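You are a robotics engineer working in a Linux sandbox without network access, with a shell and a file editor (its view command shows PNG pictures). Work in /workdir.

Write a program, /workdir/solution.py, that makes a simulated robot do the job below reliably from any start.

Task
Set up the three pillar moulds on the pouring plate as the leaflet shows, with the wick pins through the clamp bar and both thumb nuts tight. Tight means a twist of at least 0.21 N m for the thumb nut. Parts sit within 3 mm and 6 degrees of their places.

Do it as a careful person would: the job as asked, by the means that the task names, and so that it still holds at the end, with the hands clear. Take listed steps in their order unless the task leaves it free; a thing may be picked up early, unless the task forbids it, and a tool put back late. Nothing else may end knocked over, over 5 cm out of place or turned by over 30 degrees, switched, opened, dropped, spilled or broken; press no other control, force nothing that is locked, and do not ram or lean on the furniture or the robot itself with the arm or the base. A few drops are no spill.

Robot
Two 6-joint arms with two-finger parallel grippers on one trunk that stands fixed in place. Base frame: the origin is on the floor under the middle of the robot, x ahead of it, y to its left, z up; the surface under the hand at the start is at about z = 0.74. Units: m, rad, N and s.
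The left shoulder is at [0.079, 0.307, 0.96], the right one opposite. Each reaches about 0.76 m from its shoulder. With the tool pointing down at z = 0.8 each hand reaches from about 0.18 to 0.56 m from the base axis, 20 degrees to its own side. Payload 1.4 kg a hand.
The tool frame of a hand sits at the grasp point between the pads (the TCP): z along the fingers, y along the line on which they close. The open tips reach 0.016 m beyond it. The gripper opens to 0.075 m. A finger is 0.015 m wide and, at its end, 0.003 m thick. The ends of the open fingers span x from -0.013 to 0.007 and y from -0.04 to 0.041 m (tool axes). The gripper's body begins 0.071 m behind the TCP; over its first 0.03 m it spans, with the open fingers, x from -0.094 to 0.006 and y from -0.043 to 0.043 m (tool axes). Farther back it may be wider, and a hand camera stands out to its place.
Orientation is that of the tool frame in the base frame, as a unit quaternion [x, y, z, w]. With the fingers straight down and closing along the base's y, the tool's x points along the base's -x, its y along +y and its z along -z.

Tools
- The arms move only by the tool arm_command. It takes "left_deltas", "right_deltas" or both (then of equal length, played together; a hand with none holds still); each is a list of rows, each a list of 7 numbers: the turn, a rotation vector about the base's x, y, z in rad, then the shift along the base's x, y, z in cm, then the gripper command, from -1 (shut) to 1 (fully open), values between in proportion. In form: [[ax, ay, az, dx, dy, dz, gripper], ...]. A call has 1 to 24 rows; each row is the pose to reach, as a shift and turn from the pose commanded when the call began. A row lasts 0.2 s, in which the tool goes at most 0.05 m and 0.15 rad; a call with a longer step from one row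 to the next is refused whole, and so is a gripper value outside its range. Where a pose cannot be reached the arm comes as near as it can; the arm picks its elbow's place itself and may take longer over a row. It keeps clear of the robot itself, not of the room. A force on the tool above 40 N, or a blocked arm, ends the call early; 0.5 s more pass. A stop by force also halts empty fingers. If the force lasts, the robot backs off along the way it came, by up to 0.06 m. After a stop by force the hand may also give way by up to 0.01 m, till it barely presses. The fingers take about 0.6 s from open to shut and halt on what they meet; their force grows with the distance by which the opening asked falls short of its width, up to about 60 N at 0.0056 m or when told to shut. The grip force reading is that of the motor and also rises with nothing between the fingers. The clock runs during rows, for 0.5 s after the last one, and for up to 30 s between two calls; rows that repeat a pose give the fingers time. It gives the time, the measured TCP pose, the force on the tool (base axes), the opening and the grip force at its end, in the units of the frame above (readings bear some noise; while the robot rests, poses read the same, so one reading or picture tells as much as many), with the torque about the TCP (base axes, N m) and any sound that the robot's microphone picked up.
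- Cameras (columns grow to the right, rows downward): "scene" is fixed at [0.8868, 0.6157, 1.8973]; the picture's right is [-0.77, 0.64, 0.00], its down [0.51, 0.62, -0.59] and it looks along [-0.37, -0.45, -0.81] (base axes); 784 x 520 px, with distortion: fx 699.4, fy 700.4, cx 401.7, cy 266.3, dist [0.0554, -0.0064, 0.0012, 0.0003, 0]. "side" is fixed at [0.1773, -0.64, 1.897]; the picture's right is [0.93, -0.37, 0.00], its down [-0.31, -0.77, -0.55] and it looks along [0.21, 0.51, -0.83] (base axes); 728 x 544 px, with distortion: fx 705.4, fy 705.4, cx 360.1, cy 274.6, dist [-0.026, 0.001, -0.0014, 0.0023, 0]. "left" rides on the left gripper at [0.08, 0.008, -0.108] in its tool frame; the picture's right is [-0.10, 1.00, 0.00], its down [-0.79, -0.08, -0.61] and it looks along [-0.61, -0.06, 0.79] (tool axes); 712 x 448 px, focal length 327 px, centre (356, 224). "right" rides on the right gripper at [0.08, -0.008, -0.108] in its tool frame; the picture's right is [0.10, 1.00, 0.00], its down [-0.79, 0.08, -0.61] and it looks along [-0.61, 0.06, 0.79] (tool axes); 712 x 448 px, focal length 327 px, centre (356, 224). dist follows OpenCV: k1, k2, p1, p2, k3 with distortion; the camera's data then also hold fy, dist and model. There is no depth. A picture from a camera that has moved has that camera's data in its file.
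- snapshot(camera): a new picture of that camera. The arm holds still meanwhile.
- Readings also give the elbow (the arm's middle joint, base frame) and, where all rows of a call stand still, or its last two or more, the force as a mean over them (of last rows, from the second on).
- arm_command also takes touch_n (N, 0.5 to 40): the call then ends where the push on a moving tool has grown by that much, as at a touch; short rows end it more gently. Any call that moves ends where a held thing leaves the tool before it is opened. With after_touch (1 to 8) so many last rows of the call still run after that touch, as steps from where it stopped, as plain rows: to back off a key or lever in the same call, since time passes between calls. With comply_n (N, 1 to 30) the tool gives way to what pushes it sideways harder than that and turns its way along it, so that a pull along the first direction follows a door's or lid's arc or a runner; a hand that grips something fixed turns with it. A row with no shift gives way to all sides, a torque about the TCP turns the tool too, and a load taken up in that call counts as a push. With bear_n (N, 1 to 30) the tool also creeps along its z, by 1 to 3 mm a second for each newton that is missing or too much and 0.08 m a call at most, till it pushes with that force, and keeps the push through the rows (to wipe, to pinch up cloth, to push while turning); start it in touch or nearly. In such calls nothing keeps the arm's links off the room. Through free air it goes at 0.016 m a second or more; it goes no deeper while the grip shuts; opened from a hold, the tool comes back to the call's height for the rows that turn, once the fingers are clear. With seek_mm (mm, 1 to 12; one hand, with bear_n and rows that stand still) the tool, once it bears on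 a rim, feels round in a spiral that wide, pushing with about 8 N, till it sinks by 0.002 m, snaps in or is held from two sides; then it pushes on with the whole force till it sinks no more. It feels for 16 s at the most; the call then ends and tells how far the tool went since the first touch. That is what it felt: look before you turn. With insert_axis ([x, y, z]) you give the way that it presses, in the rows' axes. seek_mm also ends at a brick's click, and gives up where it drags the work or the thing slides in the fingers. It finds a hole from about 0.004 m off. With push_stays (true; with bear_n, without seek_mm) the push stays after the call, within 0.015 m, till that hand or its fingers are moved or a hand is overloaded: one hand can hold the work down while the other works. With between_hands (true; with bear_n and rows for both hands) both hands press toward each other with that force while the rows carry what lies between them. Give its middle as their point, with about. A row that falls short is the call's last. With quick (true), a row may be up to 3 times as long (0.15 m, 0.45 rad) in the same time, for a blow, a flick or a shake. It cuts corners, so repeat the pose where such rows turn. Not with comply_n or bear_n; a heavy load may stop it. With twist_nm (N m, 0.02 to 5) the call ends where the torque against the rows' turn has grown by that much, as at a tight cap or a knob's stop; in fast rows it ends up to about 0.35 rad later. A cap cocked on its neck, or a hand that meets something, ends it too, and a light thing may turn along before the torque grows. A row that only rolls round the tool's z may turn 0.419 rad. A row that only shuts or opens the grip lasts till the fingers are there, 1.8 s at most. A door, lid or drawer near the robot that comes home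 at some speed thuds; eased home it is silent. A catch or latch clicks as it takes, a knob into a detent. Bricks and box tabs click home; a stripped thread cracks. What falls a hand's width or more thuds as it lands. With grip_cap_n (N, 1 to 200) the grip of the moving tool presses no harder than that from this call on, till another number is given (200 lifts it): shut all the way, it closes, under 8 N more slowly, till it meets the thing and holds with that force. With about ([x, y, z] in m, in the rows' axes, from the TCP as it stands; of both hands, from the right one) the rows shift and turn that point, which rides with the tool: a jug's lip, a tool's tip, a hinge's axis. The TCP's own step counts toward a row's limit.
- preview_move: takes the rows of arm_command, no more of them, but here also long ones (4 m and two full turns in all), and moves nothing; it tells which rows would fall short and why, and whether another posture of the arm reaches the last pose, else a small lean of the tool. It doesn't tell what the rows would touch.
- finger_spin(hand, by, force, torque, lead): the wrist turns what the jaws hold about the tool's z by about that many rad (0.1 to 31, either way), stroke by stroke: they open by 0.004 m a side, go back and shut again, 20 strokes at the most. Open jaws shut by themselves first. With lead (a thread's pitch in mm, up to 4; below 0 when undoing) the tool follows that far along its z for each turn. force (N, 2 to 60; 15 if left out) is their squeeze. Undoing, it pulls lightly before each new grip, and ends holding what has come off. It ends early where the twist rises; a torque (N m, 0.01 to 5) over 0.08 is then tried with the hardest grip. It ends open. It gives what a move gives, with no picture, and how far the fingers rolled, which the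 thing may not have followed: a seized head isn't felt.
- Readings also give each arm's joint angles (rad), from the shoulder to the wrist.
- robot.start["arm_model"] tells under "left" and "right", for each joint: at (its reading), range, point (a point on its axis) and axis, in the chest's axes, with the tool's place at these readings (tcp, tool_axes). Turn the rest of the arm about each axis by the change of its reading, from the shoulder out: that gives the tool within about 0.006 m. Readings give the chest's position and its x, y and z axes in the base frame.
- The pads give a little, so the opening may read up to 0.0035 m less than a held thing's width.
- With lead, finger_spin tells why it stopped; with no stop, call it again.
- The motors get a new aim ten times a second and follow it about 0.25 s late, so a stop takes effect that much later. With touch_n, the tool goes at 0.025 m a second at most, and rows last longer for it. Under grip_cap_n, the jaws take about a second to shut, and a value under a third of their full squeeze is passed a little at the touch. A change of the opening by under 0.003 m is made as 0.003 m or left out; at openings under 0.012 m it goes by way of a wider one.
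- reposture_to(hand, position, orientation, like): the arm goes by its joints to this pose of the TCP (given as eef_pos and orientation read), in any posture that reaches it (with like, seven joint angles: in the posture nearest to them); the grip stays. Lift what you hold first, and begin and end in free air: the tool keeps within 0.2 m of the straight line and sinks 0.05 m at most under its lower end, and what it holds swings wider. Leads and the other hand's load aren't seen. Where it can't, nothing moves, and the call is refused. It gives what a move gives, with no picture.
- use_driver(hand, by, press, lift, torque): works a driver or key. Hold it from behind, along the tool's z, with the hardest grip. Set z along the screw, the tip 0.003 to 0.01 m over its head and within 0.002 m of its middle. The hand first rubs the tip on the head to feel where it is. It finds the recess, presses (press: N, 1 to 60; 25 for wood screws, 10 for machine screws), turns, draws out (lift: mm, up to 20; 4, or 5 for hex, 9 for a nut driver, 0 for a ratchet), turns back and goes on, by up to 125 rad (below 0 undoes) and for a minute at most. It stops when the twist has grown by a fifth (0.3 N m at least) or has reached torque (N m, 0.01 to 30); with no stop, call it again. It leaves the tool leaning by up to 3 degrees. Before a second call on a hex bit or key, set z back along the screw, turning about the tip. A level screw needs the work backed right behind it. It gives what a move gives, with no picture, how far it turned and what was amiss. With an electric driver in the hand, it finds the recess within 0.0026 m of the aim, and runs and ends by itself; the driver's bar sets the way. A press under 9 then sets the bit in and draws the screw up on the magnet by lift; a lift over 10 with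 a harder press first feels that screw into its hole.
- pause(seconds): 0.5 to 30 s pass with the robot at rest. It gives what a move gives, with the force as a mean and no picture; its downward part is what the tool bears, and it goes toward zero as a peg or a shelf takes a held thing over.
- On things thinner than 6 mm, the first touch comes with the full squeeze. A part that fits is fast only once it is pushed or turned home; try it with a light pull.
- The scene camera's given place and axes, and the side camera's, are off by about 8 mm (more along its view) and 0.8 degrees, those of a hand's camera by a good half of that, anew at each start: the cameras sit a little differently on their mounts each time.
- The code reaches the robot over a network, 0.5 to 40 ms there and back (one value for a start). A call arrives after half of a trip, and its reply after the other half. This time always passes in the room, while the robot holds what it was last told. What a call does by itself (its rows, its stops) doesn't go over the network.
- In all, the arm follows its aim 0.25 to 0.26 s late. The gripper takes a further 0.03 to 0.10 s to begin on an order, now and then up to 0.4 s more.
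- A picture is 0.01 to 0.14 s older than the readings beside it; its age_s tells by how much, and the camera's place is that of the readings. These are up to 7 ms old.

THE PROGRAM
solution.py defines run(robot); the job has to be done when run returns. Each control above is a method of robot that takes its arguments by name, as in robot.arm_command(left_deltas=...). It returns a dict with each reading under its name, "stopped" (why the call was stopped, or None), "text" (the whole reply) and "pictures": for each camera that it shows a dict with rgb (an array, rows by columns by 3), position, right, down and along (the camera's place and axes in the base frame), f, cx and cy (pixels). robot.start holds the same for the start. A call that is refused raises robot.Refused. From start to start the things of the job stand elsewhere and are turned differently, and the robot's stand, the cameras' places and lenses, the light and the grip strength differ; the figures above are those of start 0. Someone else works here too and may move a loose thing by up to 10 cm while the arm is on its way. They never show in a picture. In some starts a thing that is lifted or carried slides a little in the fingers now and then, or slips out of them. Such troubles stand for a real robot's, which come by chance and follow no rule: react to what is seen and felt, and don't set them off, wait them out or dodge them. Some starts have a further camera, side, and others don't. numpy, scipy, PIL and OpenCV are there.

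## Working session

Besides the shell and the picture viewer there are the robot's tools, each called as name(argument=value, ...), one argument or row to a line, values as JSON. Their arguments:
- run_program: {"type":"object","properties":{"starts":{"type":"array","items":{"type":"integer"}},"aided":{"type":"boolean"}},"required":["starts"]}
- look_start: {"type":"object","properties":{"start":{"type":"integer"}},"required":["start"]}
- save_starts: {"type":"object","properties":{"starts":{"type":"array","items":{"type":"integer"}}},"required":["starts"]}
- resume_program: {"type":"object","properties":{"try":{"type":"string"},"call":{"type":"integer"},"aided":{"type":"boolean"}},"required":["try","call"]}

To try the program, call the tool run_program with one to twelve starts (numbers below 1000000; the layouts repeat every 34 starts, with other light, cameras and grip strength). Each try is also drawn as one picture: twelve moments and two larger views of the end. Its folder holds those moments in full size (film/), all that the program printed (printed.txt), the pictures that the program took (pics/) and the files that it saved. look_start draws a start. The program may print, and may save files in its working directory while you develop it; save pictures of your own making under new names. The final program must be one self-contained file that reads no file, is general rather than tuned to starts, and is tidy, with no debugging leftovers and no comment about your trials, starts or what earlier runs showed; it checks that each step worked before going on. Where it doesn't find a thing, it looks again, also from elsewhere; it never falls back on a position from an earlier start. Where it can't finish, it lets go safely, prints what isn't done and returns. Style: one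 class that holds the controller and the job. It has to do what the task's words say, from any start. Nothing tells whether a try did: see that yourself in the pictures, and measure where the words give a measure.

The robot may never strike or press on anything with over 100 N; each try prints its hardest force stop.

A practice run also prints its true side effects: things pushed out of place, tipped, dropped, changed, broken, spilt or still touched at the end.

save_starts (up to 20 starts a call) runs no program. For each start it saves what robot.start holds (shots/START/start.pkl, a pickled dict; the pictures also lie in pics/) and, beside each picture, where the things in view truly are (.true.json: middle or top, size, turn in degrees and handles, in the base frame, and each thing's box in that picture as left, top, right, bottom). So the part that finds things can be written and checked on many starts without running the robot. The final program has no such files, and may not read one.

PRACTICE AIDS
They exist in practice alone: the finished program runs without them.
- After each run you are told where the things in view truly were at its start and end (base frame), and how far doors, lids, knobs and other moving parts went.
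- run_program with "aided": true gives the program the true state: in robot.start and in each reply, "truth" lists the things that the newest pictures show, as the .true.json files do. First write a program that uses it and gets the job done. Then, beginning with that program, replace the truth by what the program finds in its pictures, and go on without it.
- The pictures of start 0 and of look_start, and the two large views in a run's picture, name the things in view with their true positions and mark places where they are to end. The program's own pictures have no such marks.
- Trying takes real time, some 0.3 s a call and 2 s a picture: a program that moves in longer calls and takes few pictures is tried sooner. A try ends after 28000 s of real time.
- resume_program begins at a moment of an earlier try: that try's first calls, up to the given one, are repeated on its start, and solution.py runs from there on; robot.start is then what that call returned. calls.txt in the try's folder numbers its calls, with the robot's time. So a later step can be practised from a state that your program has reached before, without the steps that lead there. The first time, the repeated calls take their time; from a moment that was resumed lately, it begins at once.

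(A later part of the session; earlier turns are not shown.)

```bash
cd /workdir; cat src/d_motion.py src/e_plan.py
```

```text
    # ---- Moving ----

    def command(self, arm, aims, **options):
        """One call with commanded poses as its rows. Returns whether the arm got through them all."""
        steps = gap(arm.aim, aims)
        rows = np.c_[steps[:, 3:], steps[:, :3] / 10, np.full(len(steps), 2 * arm.grip / OPEN - 1)]
        self.reply = self.robot.arm_command(**{arm.hand + '_deltas': rows.tolist()}, **options)
        for each in self.arms.values():
            self.read(each)
        stop = self.reply['stopped'] or ''
        short = any('reach' in key for key in self.reply)
        arm.aim, arm.adrift = arm.reading if stop else aims[-1], not stop and (short or arm.adrift)
        for each in self.arms.values():
            if each.load is not None and (each.opening < .6 * each.held or each is arm and 'left the tool' in stop and not self.holds(arm)):
                thing, each.load = each.load, None
                self.forget(thing)
                raise RuntimeError(f'the {thing.name} slipped out of the fingers')
        require(not stop or 'torque grew' in stop, f'the {arm.hand} arm was stopped')
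        return not stop and not short

    def holds(self, arm):
        self.study(self.view(arm, self.picture(arm)))
        return seen(arm.load)

    def play(self, arm, aims, **options):
        """Plays commanded poses, in as many rows and calls as they take."""
        rows, last = [], arm.aim
        for aim in aims:
            step = gap(last, aim)
            count = 1 + int(max(np.linalg.norm(step[:3]) / 48, np.linalg.norm(step[3:]) / .145) / (3 if 'quick' in options else 1))
            rows += [moved(last, step * (i + 1) / count) for i in range(count)]
            last = aim
        return all(self.command(arm, chunk, **options) for chunk in np.array_split(np.array(rows), (len(rows) + 23) // 24))

    def drive(self, arm, path, free=True, wrench=np.zeros(6), **options):
        """Leads the joints along a path, with each command ahead of its joint by the joint's friction.

        free: nothing is touched on the way, so that what is missing at the end tells of the arm's lag.
        wrench: the force and torque (N, N mm) that the tool is to exert at the end.
        """
        commands, sense, last = [], np.zeros(6), arm.q
        extra = wrench @ self.forward(arm, path[-1])[1] / 1000 / STIFFNESS
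        for i, q in enumerate(path):
            sense = np.where(np.abs(q - last) > 7e-4, np.sign(q - last), sense)
            commands.append(q + arm.sag + sense * arm.friction + extra * min(1, (i + 1) / min(len(path), 4)))
            last = q
        aims = self.forward(arm, np.clip(commands + commands[-1:] * (len(path) > 2), *arm.limits))[0]
        done = self.play(arm, aims, **options)
        if done and free:
            arm.sag = np.clip(arm.sag + .35 * (last - arm.q), -.06, .06)
            arm.friction = np.clip(arm.friction + .06 * sense * (last - arm.q), FRICTION / 3, FRICTION * 2)
        return done

    def glide(self, arm, T, pace=15, **options):
        """Moves the tool straight to the true pose T, by so many mm a row."""
        now = self.where(arm.tool)
        step = gap(now, T)
        count = 1 + int(max(np.linalg.norm(step[:3]) / pace, np.linalg.norm(step[3:]) / .08))
        path, leeway = self.joints_for(arm, np.array([moved(now, step * (i + 1) / count) for i in range(count)]), arm.q)
        return leeway[-1].min() > .01 and self.drive(arm, path, **options)

    def settle(self, arm, T, points, across, up=2.):
        """Brings the tool to T, so that the given points of the tool frame are off by less than across and up."""
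        for attempt in range(14):
            off = put(self.where(arm.tool), points) - put(T, points)
            if max(np.linalg.norm(off[:, :2], axis=1).max() / across, np.abs(off[:, 2]).max() / up) < 1 + attempt / 8:
                return True
            if not self.glide(arm, T):
                break
        return False

    def press(self, arm, T, point, force, rock=0.):
        """Leans on a point of the tool frame straight down with a force, and rocks it round the vertical, as the tool is held at T."""
        pivot, push = pose(put(T, point[None])[0]), np.array([0, 0, -force])
        yaws = rock * np.array([0, 0, 0, 0] + ([1, 1, 1, 0, -1, -1, -1, 0] * 2 if rock else []))
        path = self.joints_for(arm, np.array([pivot @ pose(yaw=yaw) @ inv(pivot) @ T for yaw in yaws]), arm.q)[0]
        return self.drive(arm, path, free=False, wrench=np.r_[push, np.cross(T[:3, :3] @ point, push)])

    def jaws(self, arm, opening, **options):
        arm.grip = min(opening, OPEN)
        self.play(arm, [arm.aim] * 2, **options)

    def surroundings(self, skip):
        """All that a hand has to keep clear of, as convex bodies and as points."""
        things = [(t.shape, self.where(t)) for t in self.things if t is not skip]
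        bodies = [carried(W, body) for shape, W in things for body, _ in shape.bodies] + [np.array([[0, 0, 1, BOARD]]), TRUNK]
        if self.site is not None:
            bodies.append(carried(self.site, LEAFLET))
        return Record(bodies=bodies, cloud=np.vstack([put(W, shape.cloud) for shape, W in things] + [np.zeros((1, 3))]))

    @staticmethod
    def room(poses, opening, load, around):
        """How far a hand and its load stay from the surroundings at each tool pose."""
        hand = gripper(round(opening))
        bodies, cloud = [faces + [0, 0, 0, 3 * (i > 3)] for i, faces in enumerate(hand.faces)], hand.cloud
        if load is not None:
            bodies += [carried(load.T, body) for body, _ in load.shape.bodies]
            cloud = np.vstack([cloud, put(load.T, load.shape.cloud)])
        return np.array([min(apart(bodies, put(inv(T), around.cloud)), apart(around.bodies, put(T, cloud))) for T in poses])

    def route(self, arm, goal):
        """The lowest arch of joint angles that leads clear of all things to the goal."""
        around, best = self.surroundings(arm.load), (-np.inf, None)
        around.bodies += [carried(self.where(self.other(arm).tool), faces + [0, 0, 0, 20]) for faces in gripper(OPEN).faces]
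        up = [np.r_[q[0], -.1, 1.4, 1.3, q[4:]] - q for q in (arm.q, goal)]
        s = np.linspace(0, 1, 41)[:, None]
        for first, second in sorted(np.ndindex(6, 6), key=lambda pair: sum(pair) + max(pair)):
            knots = arm.q, arm.q + .28 * first * up[0], goal + .28 * second * up[1], goal
            curve = sum(w * s ** i * (1 - s) ** (3 - i) * knot for i, (w, knot) in enumerate(zip((1, 3, 3, 1), knots)))
            poses = self.true_pose(arm, curve)
            steps = gap(poses[:-1], poses[1:])
            length = np.r_[0, np.cumsum(np.linalg.norm(steps * [1, 1, 1, 300, 300, 300], axis=1) + 1e-6)]
            room = self.room(poses, max(arm.grip, arm.opening), arm.load, around)
            need = np.minimum(20, np.minimum(room[0] + .15 * length, room[-1] + .15 * (length[-1] - length)) - 2)
            spare = (room - need).min() if room.min() > min(3, room[0] - .5, room[-1] - .5) else -np.inf
            if spare > best[0]:
                t = np.linspace(0, 1, 4 + int(length[-1] / 26))[1:]
                best = spare, np.transpose([np.interp(length[-1] * t * t * (3 - 2 * t), length, joint) for joint in curve.T])
            if spare > 0:
                break
        return best[1]

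    def anchor(self, arm):
        """Commands an arm to where it is, since a row that fell short leaves its commanded pose unknown."""
        aim = arm.reading
        self.reply = self.robot.reposture_to(hand=arm.hand, position=(aim[:3, 3] / 1000).tolist(), like=self.reply[arm.hand + '_joint angles'],
                                             orientation=Rotation.from_matrix(aim[:3, :3]).as_quat().tolist())
        self.read(arm)
        arm.aim, arm.adrift, arm.sag = aim, False, np.zeros(6)

    def travel(self, arm, goal):
        """Takes an arm through free air to joint angles."""
        if arm.adrift:
            self.anchor(arm)
        path = self.route(arm, goal)
        return path is not None and self.drive(arm, path)

    def reach(self, arm, T):
        """Takes the tool through free air to the true pose T, with the other arm out of the way."""
        self.park(self.other(arm))
        goal, leeway = self.joints_for(arm, T)
        return leeway.min() > .01 and self.travel(arm, goal)

    def park(self, arm):
        goal = np.array([-.7, -.1, 1.7, 1.35, 1.57, 0])
        return np.abs(arm.q - goal).max() < .1 or self.travel(arm, goal)

    # ---- Planning ----

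    def strain(self, arm, poses):
        """How awkward tool poses are for an arm; infinite where it can't take them."""
        q, leeway = self.joints_for(arm, poses)
        cost = np.exp(-leeway / .15).sum(-1) + .08 * q[..., 5] ** 2 + .4 * (q[..., 4] - np.pi / 2) ** 2
        hand = put(self.forward(arm, q)[0], gripper(OPEN).cloud)
        clear = (hand @ TRUNK[:, :3].T - TRUNK[:, 3]).max(-1).min(-1)
        return np.where((leeway.min(-1) > .06) & (clear > 6), cost + np.exp(-np.abs(clear) / 10), np.inf)

    def stance(self, arm, thing, W, link, rise, opening):
        """The best way for a hand to stand at a part's pose W: its cost, and the turn of the part that goes with it.

        link: the tool's pose in the part's frame. The hand also has to get rise above that, and to back away.
        """
        turns = alike(thing.shape)
        at = W @ turns @ link
        poses = np.array([at, shifted(at, [0, 0, rise]), at @ pose([0, 0, -BACK / 2]), at @ pose([0, 0, -BACK])])
        costs, best = self.strain(arm, poses.reshape(-1, 4, 4)).reshape(4, -1).max(0), (np.inf, None)
        around = self.surroundings(thing)
        for k in np.argsort(costs):
            if costs[k] >= best[0]:
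                break
            room = self.room(poses[:, k], opening, None, around).min()
            if room > .3:
                best = min(best, (costs[k] + .1 * max(0, 8 - room), turns[k]), key=lambda b: b[0])
        return best

    def plan(self, thing, source, goal, rise):
        """The hand and the grip with which a part can both be taken at one pose and be set down at another."""
        shape, best = thing.shape, Record(cost=np.inf)
        for tilt in np.arange(0, 61, 10) * DEG:
            for along in (0, -30, 30) if shape.sides == 2 else (0,):
                link = pose(yaw=np.pi / 2 * (thing is self.plate)) @ grip(shape, tilt, along)
                price = 2 * tilt + abs(along) / 50
                for arm in self.arms.values() if price < best.cost else ():
                    cost = price + self.stance(arm, thing, goal, link, rise, shape.width + 6)[0]
                    if cost < best.cost:
                        more, turn = self.stance(arm, thing, source, link, 20, min(shape.width + 18, OPEN))
                        if cost + more < best.cost:
                            best = Record(cost=cost + more, arm=arm, link=link, turn=turn)
        return best

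    def spots(self, thing, near):
        """Poses on the board where a part would have room, the nearest to a point first."""
        places = put(self.site, np.mgrid[-330:331:30, -180:61:30, :1].reshape(3, -1).T) * [1, 1, 0] + [0, 0, BOARD]
        for place in places[np.argsort(np.linalg.norm(places - near, axis=1))]:
            W = pose(place, yaw=heading(self.site))
            cloud = put(W, thing.shape.cloud)
            if self.vacant(cloud, 30, thing).all() and np.abs(put(inv(self.site), cloud)[:, 0]).max() < 360:
                yield W

    def swing(self, point):
        """The hand, its grip and the clockwise run of headings with which a nut at a point is best turned."""
        best = Record(value=-np.inf)
        for arm in self.arms.values():
            yaws = np.arctan2(*(point - arm.points[0])[1::-1]) - np.arange(-20, 21) * STEP
            for tilt in np.arange(0, 61, 10) * DEG:
                link = grip(self.kit['thumb nut'], tilt)
                poses = np.array([pose(point, yaw=yaw) @ link for yaw in yaws])
                costs = np.maximum(self.strain(arm, poses), self.strain(arm, poses @ pose([0, 0, -30])))
                for count in (4, 8, 12, 16, 20):
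                    worst = np.lib.stride_tricks.sliding_window_view(costs, count + 1).max(1)
                    value = 1.5 * np.log(count) - worst.min() - 2 * tilt
                    if value > best.value:
                        best = Record(value=value, arm=arm, link=link, yaws=yaws[worst.argmin():][:count + 1])
        return best
```

```bash
cd /workdir; cat src/f_job.py
```

```text
    # ---- Handling ----

    def sight(self, arm, thing):
        """Takes a picture that has to show a thing."""
        self.look(arm)
        if not seen(thing) and not thing.placed:
            self.forget(thing)
        require(seen(thing), f'the {thing.name} is not where it was')

    def grasp(self, thing, plan, lean=0):
        """Shuts a hand on a part. lean: the force with which the fingertips first feel for what lies under them."""
        arm, shape = plan.arm, thing.shape

        def target(back):
            return self.where(thing) @ plan.turn @ plan.link @ pose([0, 0, -back])

        require(plan.cost < np.inf, f'the {thing.name} is out of reach')
        arm.grip = min(shape.width + 30, OPEN)
        require(self.reach(arm, target(BACK)), f'the way to the {thing.name} is blocked')
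        self.sight(arm, thing)
        require(not self.lost, 'something has been moved')
        arm.grip = min(shape.width + (8 if shape.soft else 18), OPEN)
        self.glide(arm, target(16))
        self.sight(arm, thing)
        require(self.settle(arm, target(0), PAD[None], .7), f'the hand does not get round the {thing.name}')
        if lean:
            self.press(arm, target(0), PAD, lean)
        self.jaws(arm, 0, grip_cap_n=10 if shape.soft else 200 if shape.radius > 100 else 40)
        if not (.6 * shape.width if shape.soft else max(shape.width - 4.5, .5)) < arm.opening < shape.width + 2.5:
            self.jaws(arm, shape.width + 18)
            raise RuntimeError(f'the grip on the {thing.name} failed')
        ideal = inv(plan.link)
        off = gap(ideal, inv(self.where(arm.tool)) @ self.where(thing) @ plan.turn) * [1, 0, 1, 0, 1, 0]
        self.reset(thing, moved(ideal, off), arm.tool, 0)
        self.P[thing.block, thing.block] = self.slack(thing) / 2
        arm.load, arm.held = thing, arm.opening

    def lift(self, arm):
        """Raises the held part clear of the board or of all that stands on the plate, and lets go where it is stuck."""
        thing, rise = arm.load, 20
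        W = self.where(thing)
        if not self.vacant(W[None, :3, 3], 0)[0]:
            way = SEATS[thing.name.split()[-1]]
            rise = np.clip(BOARD + way.height + way.over - W[2, 3], 5, 120)
        for height in sorted({min(rise, 20), rise}):
            goal = pose(W[:3, 3] + [0, 0, height], yaw=heading(W))
            if self.glide(arm, goal @ inv(thing.T), pace=8, free=False) and gap(self.where(thing), goal)[2] > 13:
                self.release(arm, inv(self.where(self.plate)) @ self.where(thing), self.plate, spread(2, 3, 2, 2))
                raise RuntimeError(f'the {thing.name} is stuck')

    def release(self, arm, T, parent, covariance):
        """Lets go of the held part, which then lies at T in the parent's frame, backs away and looks at it."""
        self.drive(arm, [arm.q], free=False)
        thing, arm.load = arm.load, None
        thing.shape = self.kit[thing.name]
        self.reset(thing, T, parent, covariance)
        self.jaws(arm, thing.shape.width + 6)
        self.back_off(arm)
        self.sight(arm, thing)

    def back_off(self, arm):
        return any(self.glide(arm, self.where(arm.tool) @ pose([0, 0, -back]), pace=12) for back in (BACK, 50, 30, 15))

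    def put_down(self, arm, W):
        """Sets the held part on the board at the pose W."""
        thing = arm.load
        turn = self.stance(arm, thing, W, inv(thing.T), 20, thing.shape.width + 6)[1]
        require(turn is not None and self.reach(arm, shifted(W @ turn @ inv(thing.T), [0, 0, 20])),
                f'the {thing.name} cannot be put down')
        self.look(arm)
        T = W @ turn @ inv(thing.T)
        self.glide(arm, T, pace=4, free=False)
        self.press(arm, T, thing.T[:3, 3], 4)
        self.release(arm, upright(self.where(thing)), None, self.resting(2, 2))

    def shift(self, thing, spots):
        """Moves a part to the first of the poses on the board that a hand can take it to."""
        for W in spots:
            plan = self.plan(thing, self.where(thing), W, 20)
            if plan.cost < np.inf:
                self.grasp(thing, plan)
                self.lift(plan.arm)
                return self.put_down(plan.arm, W)
        raise RuntimeError(f'the {thing.name} is out of reach')

    def lay_aside(self, arm):
        thing = arm.load
        self.put_down(arm, next((W for W in self.spots(thing, self.where(thing)[:3, 3])
                                 if self.stance(arm, thing, W, inv(thing.T), 20, thing.shape.width + 6)[1] is not None), self.site))

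    def fetch(self, name, seat, over):
        """Picks up a part with a hand that also gets to its seat, by way of the other hand if need be."""
        goal = self.where(self.plate) @ seat
        loose = sorted((t for t in self.things if t.name == name and not t.placed),
                       key=lambda t: np.linalg.norm(gap(goal, self.where(t))[:3]))
        require(loose, f'no {name} is to be seen')
        for thing in loose:
            plan = self.plan(thing, self.where(thing), goal, over)
            if plan.cost < np.inf:
                break
        else:
            self.shift(thing, (W for W in self.spots(thing, goal[:3, 3]) if self.plan(thing, W, goal, over).cost < np.inf))
            plan = self.plan(thing, self.where(thing), goal, over)
        self.grasp(thing, plan)
        self.lift(plan.arm)
        return plan.arm

    def short_of(self, thing, seat):
        """The shift and turn by which a part is off its seat on the plate."""
        return gap(self.where(self.plate) @ seat, self.where(thing))

    def insert(self, arm, seat, way):
        """Sets the held part into its seat, a pose in the plate's frame, and lets go of it."""
        thing = arm.load
        turn = self.stance(arm, thing, self.where(self.plate) @ seat, inv(thing.T), way.over, thing.shape.width + 6)[1]
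        if turn is None:
            self.lay_aside(arm)
            raise RuntimeError(f'the {thing.name} has to be taken anew')
        seat = seat @ turn

        def target(height):
            """The tool's pose with the part at a height over its seat; after each miss a little to another side."""
            side = min(thing.tries, 1) * np.array([np.cos(2.4 * thing.tries), np.sin(2.4 * thing.tries)])
            return self.where(self.plate) @ seat @ pose([*side, height]) @ inv(thing.T)

        def sight_rack():
            aligned = self.look(arm).aligned
            rack = [t for t in self.things if (t.placed or t is self.plate) and t.score is not None]
            self.plate.astray = not aligned or bool(rack) and not any(map(seen, rack))
            require(not self.plate.astray, 'the plate is not where it was')

        def goes_home():
            for catch in way.catches:
                self.glide(arm, target(max(catch - 11, -1)), pace=3, free=False)
                self.P[self.plate.block, self.plate.block] += spread(.3, 0, 0, .1)
                if catch > 12 and self.short_of(thing, seat)[2] > catch - 5.5:
                    return False
            if catch > 12:
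                self.glide(arm, target(-1), pace=3, free=False)
            if way.force:
                self.press(arm, target(-1), thing.T[:3, 3], way.force, way.rock * (2.5 if thing.shape.sides else 8) * DEG)
            self.look(arm)
            return self.short_of(thing, seat)[2] < way.short

        entry = way.catches[0]
        require(self.reach(arm, shifted(target(way.over), self.site[:3, 1] * way.aside)), 'the way to the plate is blocked')
        sight_rack()
        if way.over > entry + 30:
            self.glide(arm, target(entry + 14))
            sight_rack()
        for _ in range(4):
            self.glide(arm, target(entry + 5), pace=5)
            sight_rack()
            self.settle(arm, target(entry + 2.5), put(thing.T, thing.shape.feet), .6)
            if goes_home():
                break
            thing.tries += 1
            self.lift(arm)
        else:
            raise RuntimeError(f'the {thing.name} does not go home')
        above = pose([0, 0, max(self.short_of(thing, seat)[2] - 1.5, 0)])
        self.release(arm, seat @ above, self.plate, spread(.7, 1.2, 1.5, 1.5))
        off = self.short_of(thing, seat)
        require(np.linalg.norm(off[:2]) < 2.5 and off[2] < way.short and np.linalg.norm(off[3:5]) < way.lean * DEG,
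                f'the {thing.name} does not sit in its place')
        return thing

    # ---- The nuts ----

    def twist_felt(self, arm, nut):
        """The torque with which the hand at rest turns a nut clockwise."""
        lever = (self.where(arm.tool) - self.where(nut))[:3, 3] / 1000
        return self.reply[arm.hand + '_wrist_torque'][2] + np.cross(lever, self.reply[arm.hand + '_ft_force'])[2]

    def around(self, nut, swing, yaws):
        """The tool's poses on a nut at some headings."""
        return np.array([pose(self.where(nut)[:3, 3] - [0, 0, .5], yaw=yaw) @ swing.link for yaw in yaws])

    def stroke(self, nut, swing, torque):
        """Turns the gripped nut through one swing, once it is snug in small steps. Returns whether it took the torque."""
        arm, yaw, step = swing.arm, swing.yaws[0], FINE
        for _ in range(60):
            turn = min(step if nut.snug else np.pi, yaw - swing.yaws[-1])
            if turn < DEG:
                break
            yaws = np.linspace(yaw, yaw - turn, 2 + int(turn / STEP - .01))[1:]
            through = self.drive(arm, self.joints_for(arm, self.around(nut, swing, yaws), arm.q)[0], free=False,
                                 **({'twist_nm': SNUG} if turn > FINE else {}))
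            require(arm.opening > nut.shape.width - 4, 'the thumb nut slipped out of the grip')
            felt, low = self.twist_felt(arm, nut), nut.T[2, 3] < CLAMPED + 2
            yaw = yaws[-1] if through else yaw + gap(self.around(nut, swing, [yaw])[0], self.where(arm.tool))[5]
            nut.snug |= low and (felt > SNUG or not through)
            if low and felt > torque:
                return True
            step = FINE if felt > .12 or not through else min(2 * step, 4 * STEP)
        return False

    def screw(self, nut, torque, height=-np.inf):
        """Turns a nut down, stroke by stroke, till it takes the torque or is at the height."""
        swing = self.swing(self.where(nut)[:3, 3])
        require(swing.value > -np.inf, 'a thumb nut is out of reach')
        arm = swing.arm
        arm.grip = nut.shape.width + 12
        require(self.reach(arm, self.around(nut, swing, swing.yaws)[0] @ pose([0, 0, -30])), 'the way to a thumb nut is blocked')
        for _ in range(45):
            self.P[nut.block, nut.block] += spread(0, .6, 0, 0)
            self.sight(arm, nut)
            if nut.T[2, 3] < height:
                break
            require(self.settle(arm, self.around(nut, swing, swing.yaws)[0], PAD[None], 1.2), 'the hand does not get round a thumb nut')
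            self.jaws(arm, 0, grip_cap_n=200 if nut.snug else 40)
            try:
                done = self.stroke(nut, swing, torque)
            finally:
                self.jaws(arm, nut.shape.width + 11)
            if done:
                break
            self.drive(arm, self.joints_for(arm, self.around(nut, swing, swing.yaws[-3::-2]), arm.q)[0], quick=True)
        else:
            raise RuntimeError('a thumb nut does not come tight')
        self.back_off(arm)
        self.sight(arm, nut)

    # ---- The job ----

    def survey(self):
        for arm in self.arms.values():
            arm.mounted = arm.mounted or self.see_fingers(self.view(arm, self.robot.start['pictures'][arm.hand]))
        self.plate = self.plate or self.find_plate()
        self.site = self.where(self.plate)
        self.find(put(self.site, np.array([[0, -110, 0.]]))[0])

    def draw_plate(self):
        """Draws the plate nearer where it stands too far off for a hand to set the bar on."""
        bar, way = self.named('clamp bar')[0], SEATS['bar']

        def cost(pull):
            W = self.where(self.plate) @ pose([0, 5 - pull, 0])
            return self.plan(bar, W @ pose([0, -115, 0]), W @ pose([0, 0, way.height]), way.over).cost + pull / 40

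        if cost(0) < np.inf:
            return
        W = self.where(self.plate) @ pose([0, -min(range(12, 73, 4), key=cost), 0])
        for thing in self.things:
            if thing is not self.plate and apart([carried(W, self.plate.shape.bodies[0][0])], put(self.where(thing), thing.shape.cloud)) < 15:
                self.shift(thing, [W @ pose([0, -115, 0])] if thing is bar else self.spots(thing, self.site[:3, 3] - 150 * self.site[:3, 1]))
        plan = self.plan(self.plate, self.where(self.plate), W, 0)
        self.grasp(self.plate, plan, lean=3)
        arm, toward = plan.arm, -W[:3, 1]
        goal = shifted(self.where(arm.tool), gap(self.where(self.plate), W)[:3] * [1, 1, 0])
        for force in range(2, 25, 2):
            self.glide(arm, goal, pace=5, free=False, wrench=np.r_[force * toward - [0, 0, 3], 0, 0, 0])
            if gap(self.where(arm.tool), goal)[:3] @ toward < 2:
                break
        self.release(arm, upright(self.where(self.plate)), None, self.resting(3, 3))
        require(cost(5) < np.inf, 'the plate stands too far off')

    def named(self, name):
        things = [t for t in self.things if t.name == name]
        require(things, f'no {name} is to be seen')
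        return things

    def mount(self, name, x):
        """Puts a part in its place, at x along the plate."""
        way = SEATS[name.split()[-1]]
        under = [t for t in self.things if t.placed and t.shape.soft and abs(t.T[0, 3] - x) < 5]
        seat = under[0].T @ pose([0, 0, 12]) if way.height == 24 else pose([x, 0, way.height])
        arm = next((arm for arm in self.arms.values() if arm.load is not None), None) or self.fetch(name, seat, way.over)
        thing = self.insert(arm, seat, way)
        height = thing.T[2, 3] if name == 'thumb nut' else seat[2, 3]
        self.reset(thing, pose([*seat[:2, 3], height], yaw=heading(thing.T)), self.plate, spread(.2, .05, .05, .5))
        thing.placed = True

    def tighten(self, x, *limits):
        self.screw(min(self.named('thumb nut'), key=lambda t: abs(t.T[0, 3] - x)), *limits)

    def steps(self):
        """The job in the leaflet's order: what each step achieves, and the step."""
        steps = [('parts found', self.survey), ('plate within reach', self.draw_plate)]
        for part in ('{} seal', 'wick pin', '{} tube'):
            steps += [(f'{part.format(form)} at the {form} pocket', partial(self.mount, part.format(form), x))
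                      for form, (_, _, x) in POCKETS.items()]
        steps.append(('clamp bar on', partial(self.mount, 'clamp bar', 0)))
        for part in ('collar', 'thumb nut'):
            steps += [(f'{part} on the {side} stud', partial(self.mount, part, x)) for side, x in zip(HANDS, STUDS)]
        left, right = STUDS
        return steps + [('left nut run down', partial(self.tighten, left, SNUG, CLAMPED + 1.1)),
                        ('right nut run down', partial(self.tighten, right, SNUG)),
                        ('left nut tight', partial(self.tighten, left, TIGHT)),
                        ('right nut tight', partial(self.tighten, right, TIGHT)),
                        ('left nut checked', partial(self.tighten, left, TIGHT))]

    def withdraw(self):
        """Takes the hands straight away from whatever they are near."""
        for arm in self.arms.values():
            if self.room([self.where(arm.tool)], arm.opening, arm.load, self.surroundings(arm.load))[0] < 15:
                self.back_off(arm) if arm.load is None else self.lift(arm)

    def catch_up(self):
        """Finds again what has left its place."""
        if self.plate is not None and self.plate.astray:
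            self.find_plate_again()
        if self.lost:
            near, self.lost = self.lost[-1], []
            self.find(near)

    def attempt(self, step):
        """Does a step, and after a mishap does it again from a fresh look. Returns the last mishap if it stays undone."""
        trouble = None
        for _ in range(6):
            try:
                if trouble:
                    self.withdraw()
                self.catch_up()
                return step()
            except (RuntimeError, self.robot.Refused) as error:
                trouble = error
        return trouble

    def let_go(self):
        self.withdraw()
        for arm in self.arms.values():
            if arm.load is not None:
                self.lay_aside(arm)
            require(self.park(arm), 'an arm cannot get clear')

    def run(self):
        steps = self.steps()
        for i, (_, step) in enumerate(steps):
            trouble = self.attempt(step)
            if trouble:
                print(f'Stopped, as {trouble}. Not done:', '; '.join(name for name, _ in steps[i:]))
                break
        trouble = self.attempt(self.let_go)
        if trouble:
            print(f'The hands are not clear, as {trouble}.')


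def run(robot):
    MouldRack(robot).run()
```

```bash
cd /workdir; cat src/z_dev.py; cat dev/x2.py dev/x3.py dev/x4.py; cat dev/ed1.py
```

```text
import time, pickle, os, traceback
np.set_printoptions(precision=2, suppress=True, linewidth=220)
NM = lambda n: n.replace(' mould', '').replace('pouring ', '').replace('nylon ', '')
Base = MouldRack
say = print


def print(*a, **k):
    if os.getcwd() == '/workdir':
        return say(*a, **k)
    with open('log.txt', 'a') as f:
        say(*a, file=f)


class Dev(Base):
    calls = 0

    def __init__(self, robot):
        super().__init__(robot)
        self.note(robot.start)

    def note(self, r):
        self.now = r.get('truth') or []

    def command(self, arm, aims, **k):
        self.calls += 1
        try:
            return super().command(arm, aims, **k)
        finally:
            ex = {a: b for a, b in self.reply.items() if 'reach' in a or 'sound' in a}
            if self.reply['stopped'] or ex:
                print('   !', self.calls, self.reply['time_s'], self.reply['stopped'], ex, self.where(arm.tool)[:3, 3].round(), round(arm.opening, 1))

    def anchor(self, arm):
        self.calls += 1
        print('  ANCHOR', self.calls)
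        super().anchor(arm)

    def picture(self, arm):
        r = self.robot.snapshot(camera=arm.hand)
        self.calls += 1
        self.note(r)
        if os.path.exists('/workdir/dev/dump'):
            self.dump(f'lk_{self.calls}.pkl', hand=arm.hand, shot=r['pictures'][arm.hand], truth=self.now)
        return r['pictures'][arm.hand]

    def study(self, view):
        t0, arm = time.process_time(), view.arm
        C0 = self.where(arm.camera)
        L0 = arm.load and arm.load.T
        things = list(self.things)
        aligned = super().study(view)
        d = gap(C0, self.where(arm.camera))
        slid = '' if arm.load is None else f' slid {gap(L0, arm.load.T)[:3].round(1)} {(gap(L0, arm.load.T)[3:] / DEG).round(1)}'
        print(f"  look {self.calls} {arm.hand} t={self.reply['time_s']}{'' if aligned else ' UNALIGNED'}", d[:3].round(1), (d[3:] / DEG).round(1),
              ' '.join(f"{t.name[0]}{t.name.split()[-1][:2]}{t.score:.2f}" for t in things if t.score is not None), round(time.process_time() - t0, 1), slid)
        return aligned

    def adopt(self, view, finds):
        print('  finds', [(f.name, round(float(f.fit.score), 2), (self.where(view.arm.camera) @ f.seen)[:2, 3].round().tolist()) for f in sorted(finds, key=lambda f: -f.fit.score)], round(time.process_time()))
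        super().adopt(view, finds)

    def forget(self, thing):
        print('  FORGET', thing.name, self.where(thing)[:3, 3].round(), thing.score)
        super().forget(thing)

    def compare(self, things=None):
        for t in things or self.things:
            W = self.where(t)
            c = put(W, t.shape.middle)[0]
            cands = [x for x in self.now if NM(x['name']) == t.name]
            if cands:
                x = min(cands, key=lambda x: np.linalg.norm(1000 * np.array(x['centre']) - c))
                pl = [p for p in self.now if NM(p['name']) == 'plate']
                rel = pl and put(inv(pose([*(1000 * np.array(pl[0]['centre'][:2])), BOARD], yaw=heading(self.where(self.plate)))), 1000 * np.array([x['centre']]))[0].round(1)
                print('   cmp', t.name, c.round(1), (c - 1000 * np.array(x['centre'])).round(1), round(heading(W) / DEG, 1), x.get('yaw'), 'tilt', x.get('tilt'), 'rel', rel)

    def dump(self, name, **more):
        nodes = [t for t in self.nodes if hasattr(t, 'shape')]
        shapes = [t.shape for t in nodes]
        for t in nodes:
            t.shape = None if t.shape is self.kit[t.name] else t.shape
        d = {k: v for k, v in self.__dict__.items() if k not in ('robot', 'kit')}
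        d['reply'] = {k: v for k, v in self.reply.items() if k != 'pictures'}
        pickle.dump({**d, **more}, open(name, 'wb'))
        for t, shape in zip(nodes, shapes):
            t.shape = shape

    def save(self, stage):
        self.stage = stage
        self.dump(f'ck_{self.calls}.pkl')
        print(f'CHECKPOINT stage {stage} call {self.calls} t={self.reply["time_s"]} cpu={time.process_time():.0f} clock={time.strftime("%H:%M:%S")}')

    @classmethod
    def load(cls, name, robot=None):
        m = cls.__new__(cls)
        m.__dict__.update(pickle.load(open(name, 'rb')))
        m.robot, m.kit = robot, kit()
        if 'picture' in m.__dict__:
            m.shot = m.__dict__.pop('picture')
        for t in m.nodes:
            if hasattr(t, 'shape'):
                t.tries = getattr(t, 'tries', 0)
                t.shape = t.shape or m.kit[t.name]
        return m

    @classmethod
    def start(cls, robot):
        if robot.start.get('time_s', 0) == 0 and 'arm_model' in robot.start:
            m = cls(robot)
            m.stage = 0
            return m
        return cls.load(open('/workdir/dev/resume.txt').read().strip(), robot)

    def settle(self, arm, T, points, *a):
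        n = self.calls
        ok = super().settle(arm, T, points, *a)
        if not ok or self.calls - n > 3:
            print('  settle', ok, self.calls - n, (put(self.where(arm.tool), points) - put(T, points)).round(1).tolist(), 'sag', (1000 * arm.sag).round(), 'fr', (1000 * arm.friction).round())
        return ok

    def jaws(self, arm, opening, **k):
        super().jaws(arm, opening, **k)
        if k:
            print('  jaws', round(arm.opening, 1), self.reply[arm.hand + '_finger_force'])

    def grasp(self, thing, plan, **k):
        if plan.cost < np.inf:
            print(' grasp', thing.name, round(plan.cost, 1), plan.arm.hand, round(np.arccos(-plan.link[2, 2]) / DEG))
        super().grasp(thing, plan, **k)

    def short_of(self, thing, seat):
        off = super().short_of(thing, seat)
        print('    off', off[:3].round(1), (off[3:] / DEG).round(1), [self.reply[h + '_ft_force'] for h in HANDS if self.arms[h].load is thing])
        return off

    def release(self, arm, *a):
        thing = arm.load
        try:
            super().release(arm, *a)
        finally:
            self.compare([thing])

    def twist_felt(self, arm, nut):
        tq = super().twist_felt(arm, nut)
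        print(f'    twist {tq:.2f} yaw {heading(self.where(arm.tool)) / DEG:.0f} h {nut.T[2, 3] - CLAMPED:.1f}', self.reply[arm.hand + '_ft_force'], round(arm.opening, 1),
              [(x['centre'][2], x.get('yaw')) for x in self.now if x['name'][-3:] == 'nut'])
        return tq

    def swing(self, point):
        s = super().swing(point)
        print(' swing', s.arm.hand, round(s.value, 1), (s.yaws[[0, -1]] / DEG).round(), round(np.arccos(-s.link[2, 2]) / DEG))
        return s

    def attempt(self, step):
        def logged():
            try:
                return step()
            except Exception as e:
                print(' TROUBLE', self.calls, self.reply['time_s'], repr(e))
                say('TROUBLE', self.calls, str(e)[:60])
                open('truth.txt', 'a').write(f"{self.calls} {[(NM(x['name']), x['centre'], x.get('tilt')) for x in self.now]}\n")
                self.dump(f'tr_{self.calls}.pkl')
                raise
        return super().attempt(logged)

    def go(self, last=99):
        for i, (name, step) in enumerate(self.steps()):
            if self.stage <= i <= last:
                print('STEP', i, name)
                trouble = self.attempt(step)
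                if trouble:
                    print('FAILED', name, trouble)
                    say('FAILED', name, trouble)
                    break
                self.save(i + 1)
        print('let go', self.attempt(self.let_go), self.reply['time_s'])


def run(robot):
    Dev.start(robot).go()


def run(robot):
    Dev.start(robot).go(4)


def run(robot):
    m = Dev(robot)
    arm = m.arms['left']
    for q1, q2 in ((10, 60), (10, 30), (35, 30), (50, 30), (50, 38), (50, 24)):
        out = []
        for q3 in (60, 70, 77, 84):
            goal = np.array([10, q1, q2, q3, 90, 0]) * DEG
            arm.sag[:] = 0
            m.drive(arm, np.linspace(arm.q, goal, 4 + int(np.abs(arm.q - goal).max() / .1))[1:], free=False)
            out.append(f'{(arm.q[1:4] / DEG).round(1)}')
        say(q1, q2, ' '.join(out), m.reply['left_ft_force'], m.reply['left_wrist_torque'], [k for k in m.reply if 'reach' in k])
        r = robot.preview_move(left_deltas=[[0, 0, 0, 0, 0, .01, 1]])
        say('    ', r['text'][:200])
import re
def sub(f, a, b, n=1):
    s=open(f).read(); assert s.count(a)>=1, (f,a); open(f,'w').write(s.replace(a,b) if n==0 else s.replace(a,b,n))
if __name__=='__main__':
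    H='src/a_head.py'
    sub(H,"NEEDED = {","""CLAMPED = 130.                          # the height of a tight nut over the board
# height: of the seat, entry: above it, where the part meets its guide, over: from where it comes down,
# force: that pushes it home, short: how far it may stay above the seat, aside: from where the seat is first seen
SEATS = {name: Record(**dict(zip(('height', 'entry', 'over', 'force', 'short', 'aside'), numbers))) for name, numbers in dict(
    seal=(12, 5, 22, 7, 2, 0), pin=(24, 8, 25, 7, 2, 0), tube=(24, 8, 118, 10, 2, 0), bar=(109, 33.5, 48, 7, 2, -45),
    collar=(121, 21.5, 38, 0, 3, 0), nut=(135, 7.5, 25, 6, 5.8, 0)).items()}
NEEDED = {""")
    sub(H,"STEP = 7.5 * DEG                        # by how much a nut is turned in a row\n",
        "STEP, FINE = 7.5 * DEG, 4 * DEG         # by how much a loose and a snug nut are turned in a row\nSNUG, TIGHT = .15, .33                  # torques in N m, the second with a margin for the joints' friction\n")
    sub(H,"def pose(place","""def require(condition, trouble):
    if not condition:
        raise RuntimeError(trouble)


def seen(thing):
    return thing.score is not None and thing.score > GOOD


def pose(place""")
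    sub(H,"def flats(sides)","""def upright(T):
    \"\"\"The pose of a part that stands on the board under T.\"\"\"
    return pose([*T[:2, 3], BOARD], yaw=heading(T))


def flats(sides)""")
    B='src/b_belief.py'
    sub(B,"        self.plate = self.site = None\n","        self.plate = self.site = None\n        self.lost, self.strayed = [], set()\n")
    sub(B,"""        self.things.append(self.add_node(T, None, self.resting(30, 20), name=name, shape=self.kit[name], placed=False))
        return self.things[-1]
""","""        self.things.append(self.add_node(T, None, self.resting(30, 20), name=name, shape=self.kit[name], score=None,
                                         placed=False, astray=False, snug=False))
        return self.things[-1]

    def forget(self, thing):
        \"\"\"Marks a thing that has left its place to be searched for.\"\"\"
        W = self.where(thing)
        if thing is self.plate:
            self.reset(thing, upright(W), None, self.resting(3, 3))
            thing.astray = True
        else:
            self.things = [t for t in self.things if t is not thing]
            self.lost.append(W[:3, 3])
        self.strayed.add(thing.name)
""")
    sub(B,"grip=OPEN, load=None,","grip=OPEN, load=None, held=0.,")
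    V='src/c_vision.py'
    sub(V,"""                thing.score = self.measure(view, thing, self.slack(thing))
""","""                thing.score = self.measure(view, thing, self.slack(thing))
                if thing.score is None or thing.score > GOOD or thing.placed or thing is self.plate:
                    continue
                if thing.parent is not None:
                    thing.score = self.measure(view, thing, 12 * self.slack(thing) + spread(0, 2, 2, 0))
                elif thing.score < GOOD / 2 and thing.name not in self.strayed:
                    self.forget(thing)
""")
    sub(V,"""    def vacant(self, points, margin=8):""","""    def vacant(self, points, margin=8, skip=None):""")
    sub(V,"""            if thing.parent is None:
                faces""","""            if thing.parent is None and thing is not skip:
                faces""")
    sub(V,"self.add_thing(find.name, pose([*W[:2, 3], BOARD], yaw=heading(W))))","self.add_thing(find.name, upright(W)))")
    sub(V,"            arm.grip = OPEN\n","            arm.grip = OPEN if arm.load is None else arm.grip\n")
    sub(V,"""        raise RuntimeError('the pouring plate is not to be seen')
""","""        raise RuntimeError('the pouring plate is not to be seen')

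    def find_plate_again(self):
        if self.peer(self.where(self.plate)[:3, 3]) and not seen(self.plate):
            rack = [t for t in self.things if t is self.plate or t.parent is self.plate]
            self.things = [t for t in self.things if not any(t is part for part in rack)]
            try:
                self.plate = self.find_plate(30)
            finally:
                self.things += [t for t in rack if t.parent is not None or t is self.plate]
            for thing in rack:
                thing.parent = thing.parent and self.plate
        self.plate.astray = False
""")
    sub(V,"""    def find_plate(self):
        yaws = np.r_[-102:-77:3, 78:103:3] * DEG
""","""    def find_plate(self, askew=12):
        \"\"\"Searches for the plate, which lies across the robot's way give or take so many degrees.\"\"\"
        yaws = np.add.outer([-90, 90], np.arange(-askew, askew + 1, 3)).ravel() * DEG
""")
    M='src/d_motion.py'
    sub(M,"""    def call(self, tool, **arguments):
        self.reply = getattr(self.robot, tool)(**arguments)
        for arm in self.arms.values():
            self.read(arm)
""","""    def command(self, arm, aims, **options):
        \"\"\"One call with commanded poses as its rows. Returns whether the arm got through them all.\"\"\"
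        steps = gap(arm.aim, aims)
        rows = np.c_[steps[:, 3:], steps[:, :3] / 10, np.full(len(steps), 2 * arm.grip / OPEN - 1)]
        self.reply = self.robot.arm_command(**{arm.hand + '_deltas': rows.tolist()}, **options)
        for each in self.arms.values():
            self.read(each)
        stop = self.reply['stopped'] or ''
        through = not stop and not any('reach' in key for key in self.reply)
        arm.aim = aims[-1] if through else arm.reading
        for each in self.arms.values():
            if each.load is not None and (each.opening < .6 * each.held or each is arm and 'left the tool' in stop):
                thing, each.load = each.load, None
                self.forget(thing)
                raise RuntimeError(f'the {thing.name} slipped out of the fingers')
        require(not stop or 'torque grew' in stop, f'the {arm.hand} arm was stopped')
        return through
""")
    s=open(M).read(); i=s.index("    def play(self"); j=s.index("    def drive(self")
    s=s[:i]+'''    def play(self, arm, aims, **options):
        """Plays commanded poses, in as many rows and calls as they take."""
        rows, last = [], arm.aim
        for aim in aims:
            step = gap(last, aim)
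            count = 1 + int(max(np.linalg.norm(step[:3]) / 48, np.linalg.norm(step[3:]) / .145) / (3 if 'quick' in options else 1))
            rows += [moved(last, step * (i + 1) / count) for i in range(count)]
            last = aim
        return all(self.command(arm, chunk, **options) for chunk in np.array_split(np.array(rows), (len(rows) + 23) // 24))

'''+s[j:]
    open(M,'w').write(s)
    P='src/e_plan.py'
    sub(P,"link, price = grip(shape, tilt, along), 2 * tilt + abs(along) / 50","link = pose(yaw=np.pi / 2 * (thing is self.plate)) @ grip(shape, tilt, along)\n                price = 2 * tilt + abs(along) / 50")
    J='src/f_job.py'
    sub(J,"        arm.load = thing\n\n    def lift","        arm.load, arm.held = thing, arm.opening\n\n    def lift")
    sub(J,"""        if not seen(thing) and thing is not arm.load and not thing.placed:
""","""        if not seen(thing) and not thing.placed:
""")
    sub(J,"""        self.sight(arm, thing)
        arm.grip = min(shape.width + 18, OPEN)
        self.glide(arm, target(16))
        self.sight(arm, thing)
""","""        self.sight(arm, thing)
        require(not self.lost, 'something has been moved')
        arm.grip = min(shape.width + 18, OPEN)
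        self.glide(arm, target(16))
        self.sight(arm, thing)
""")
    sub(J,"""            rise = np.clip(BOARD + SEATS[arm.load.name.split()[-1]].height + SEATS[arm.load.name.split()[-1]].over - W[2, 3], 5, 120)
""","""            way = SEATS[arm.load.name.split()[-1]]
            rise = np.clip(BOARD + way.height + way.over - W[2, 3], 5, 120)
""")
    sub(J,"""        def sight_both():
            self.sight(arm, thing)
""","""        def sight_both():
            self.look(arm)
""")
    sub(J,"""        self.release(arm, seat, self.plate, spread(.5, way.short / 3, .5, 1))
""","""        above = pose([0, 0, max(self.short_of(thing, seat)[2] - 1.5, 0)])
        self.release(arm, seat @ above, self.plate, spread(.5, way.short / 3, .5, 1))
""")
    sub(J,"""        self.reset(thing, pose(seat[:3, 3], yaw=heading(thing.T)), self.plate, spread(.2, .05, .05, .5))
        thing.placed, thing.snug = True, False
""","""        height = thing.T[2, 3] if name == 'thumb nut' else seat[2, 3]
        self.reset(thing, pose([*seat[:2, 3], height], yaw=heading(thing.T)), self.plate, spread(.2, .05, .05, .5))
        thing.placed = True
""")
```

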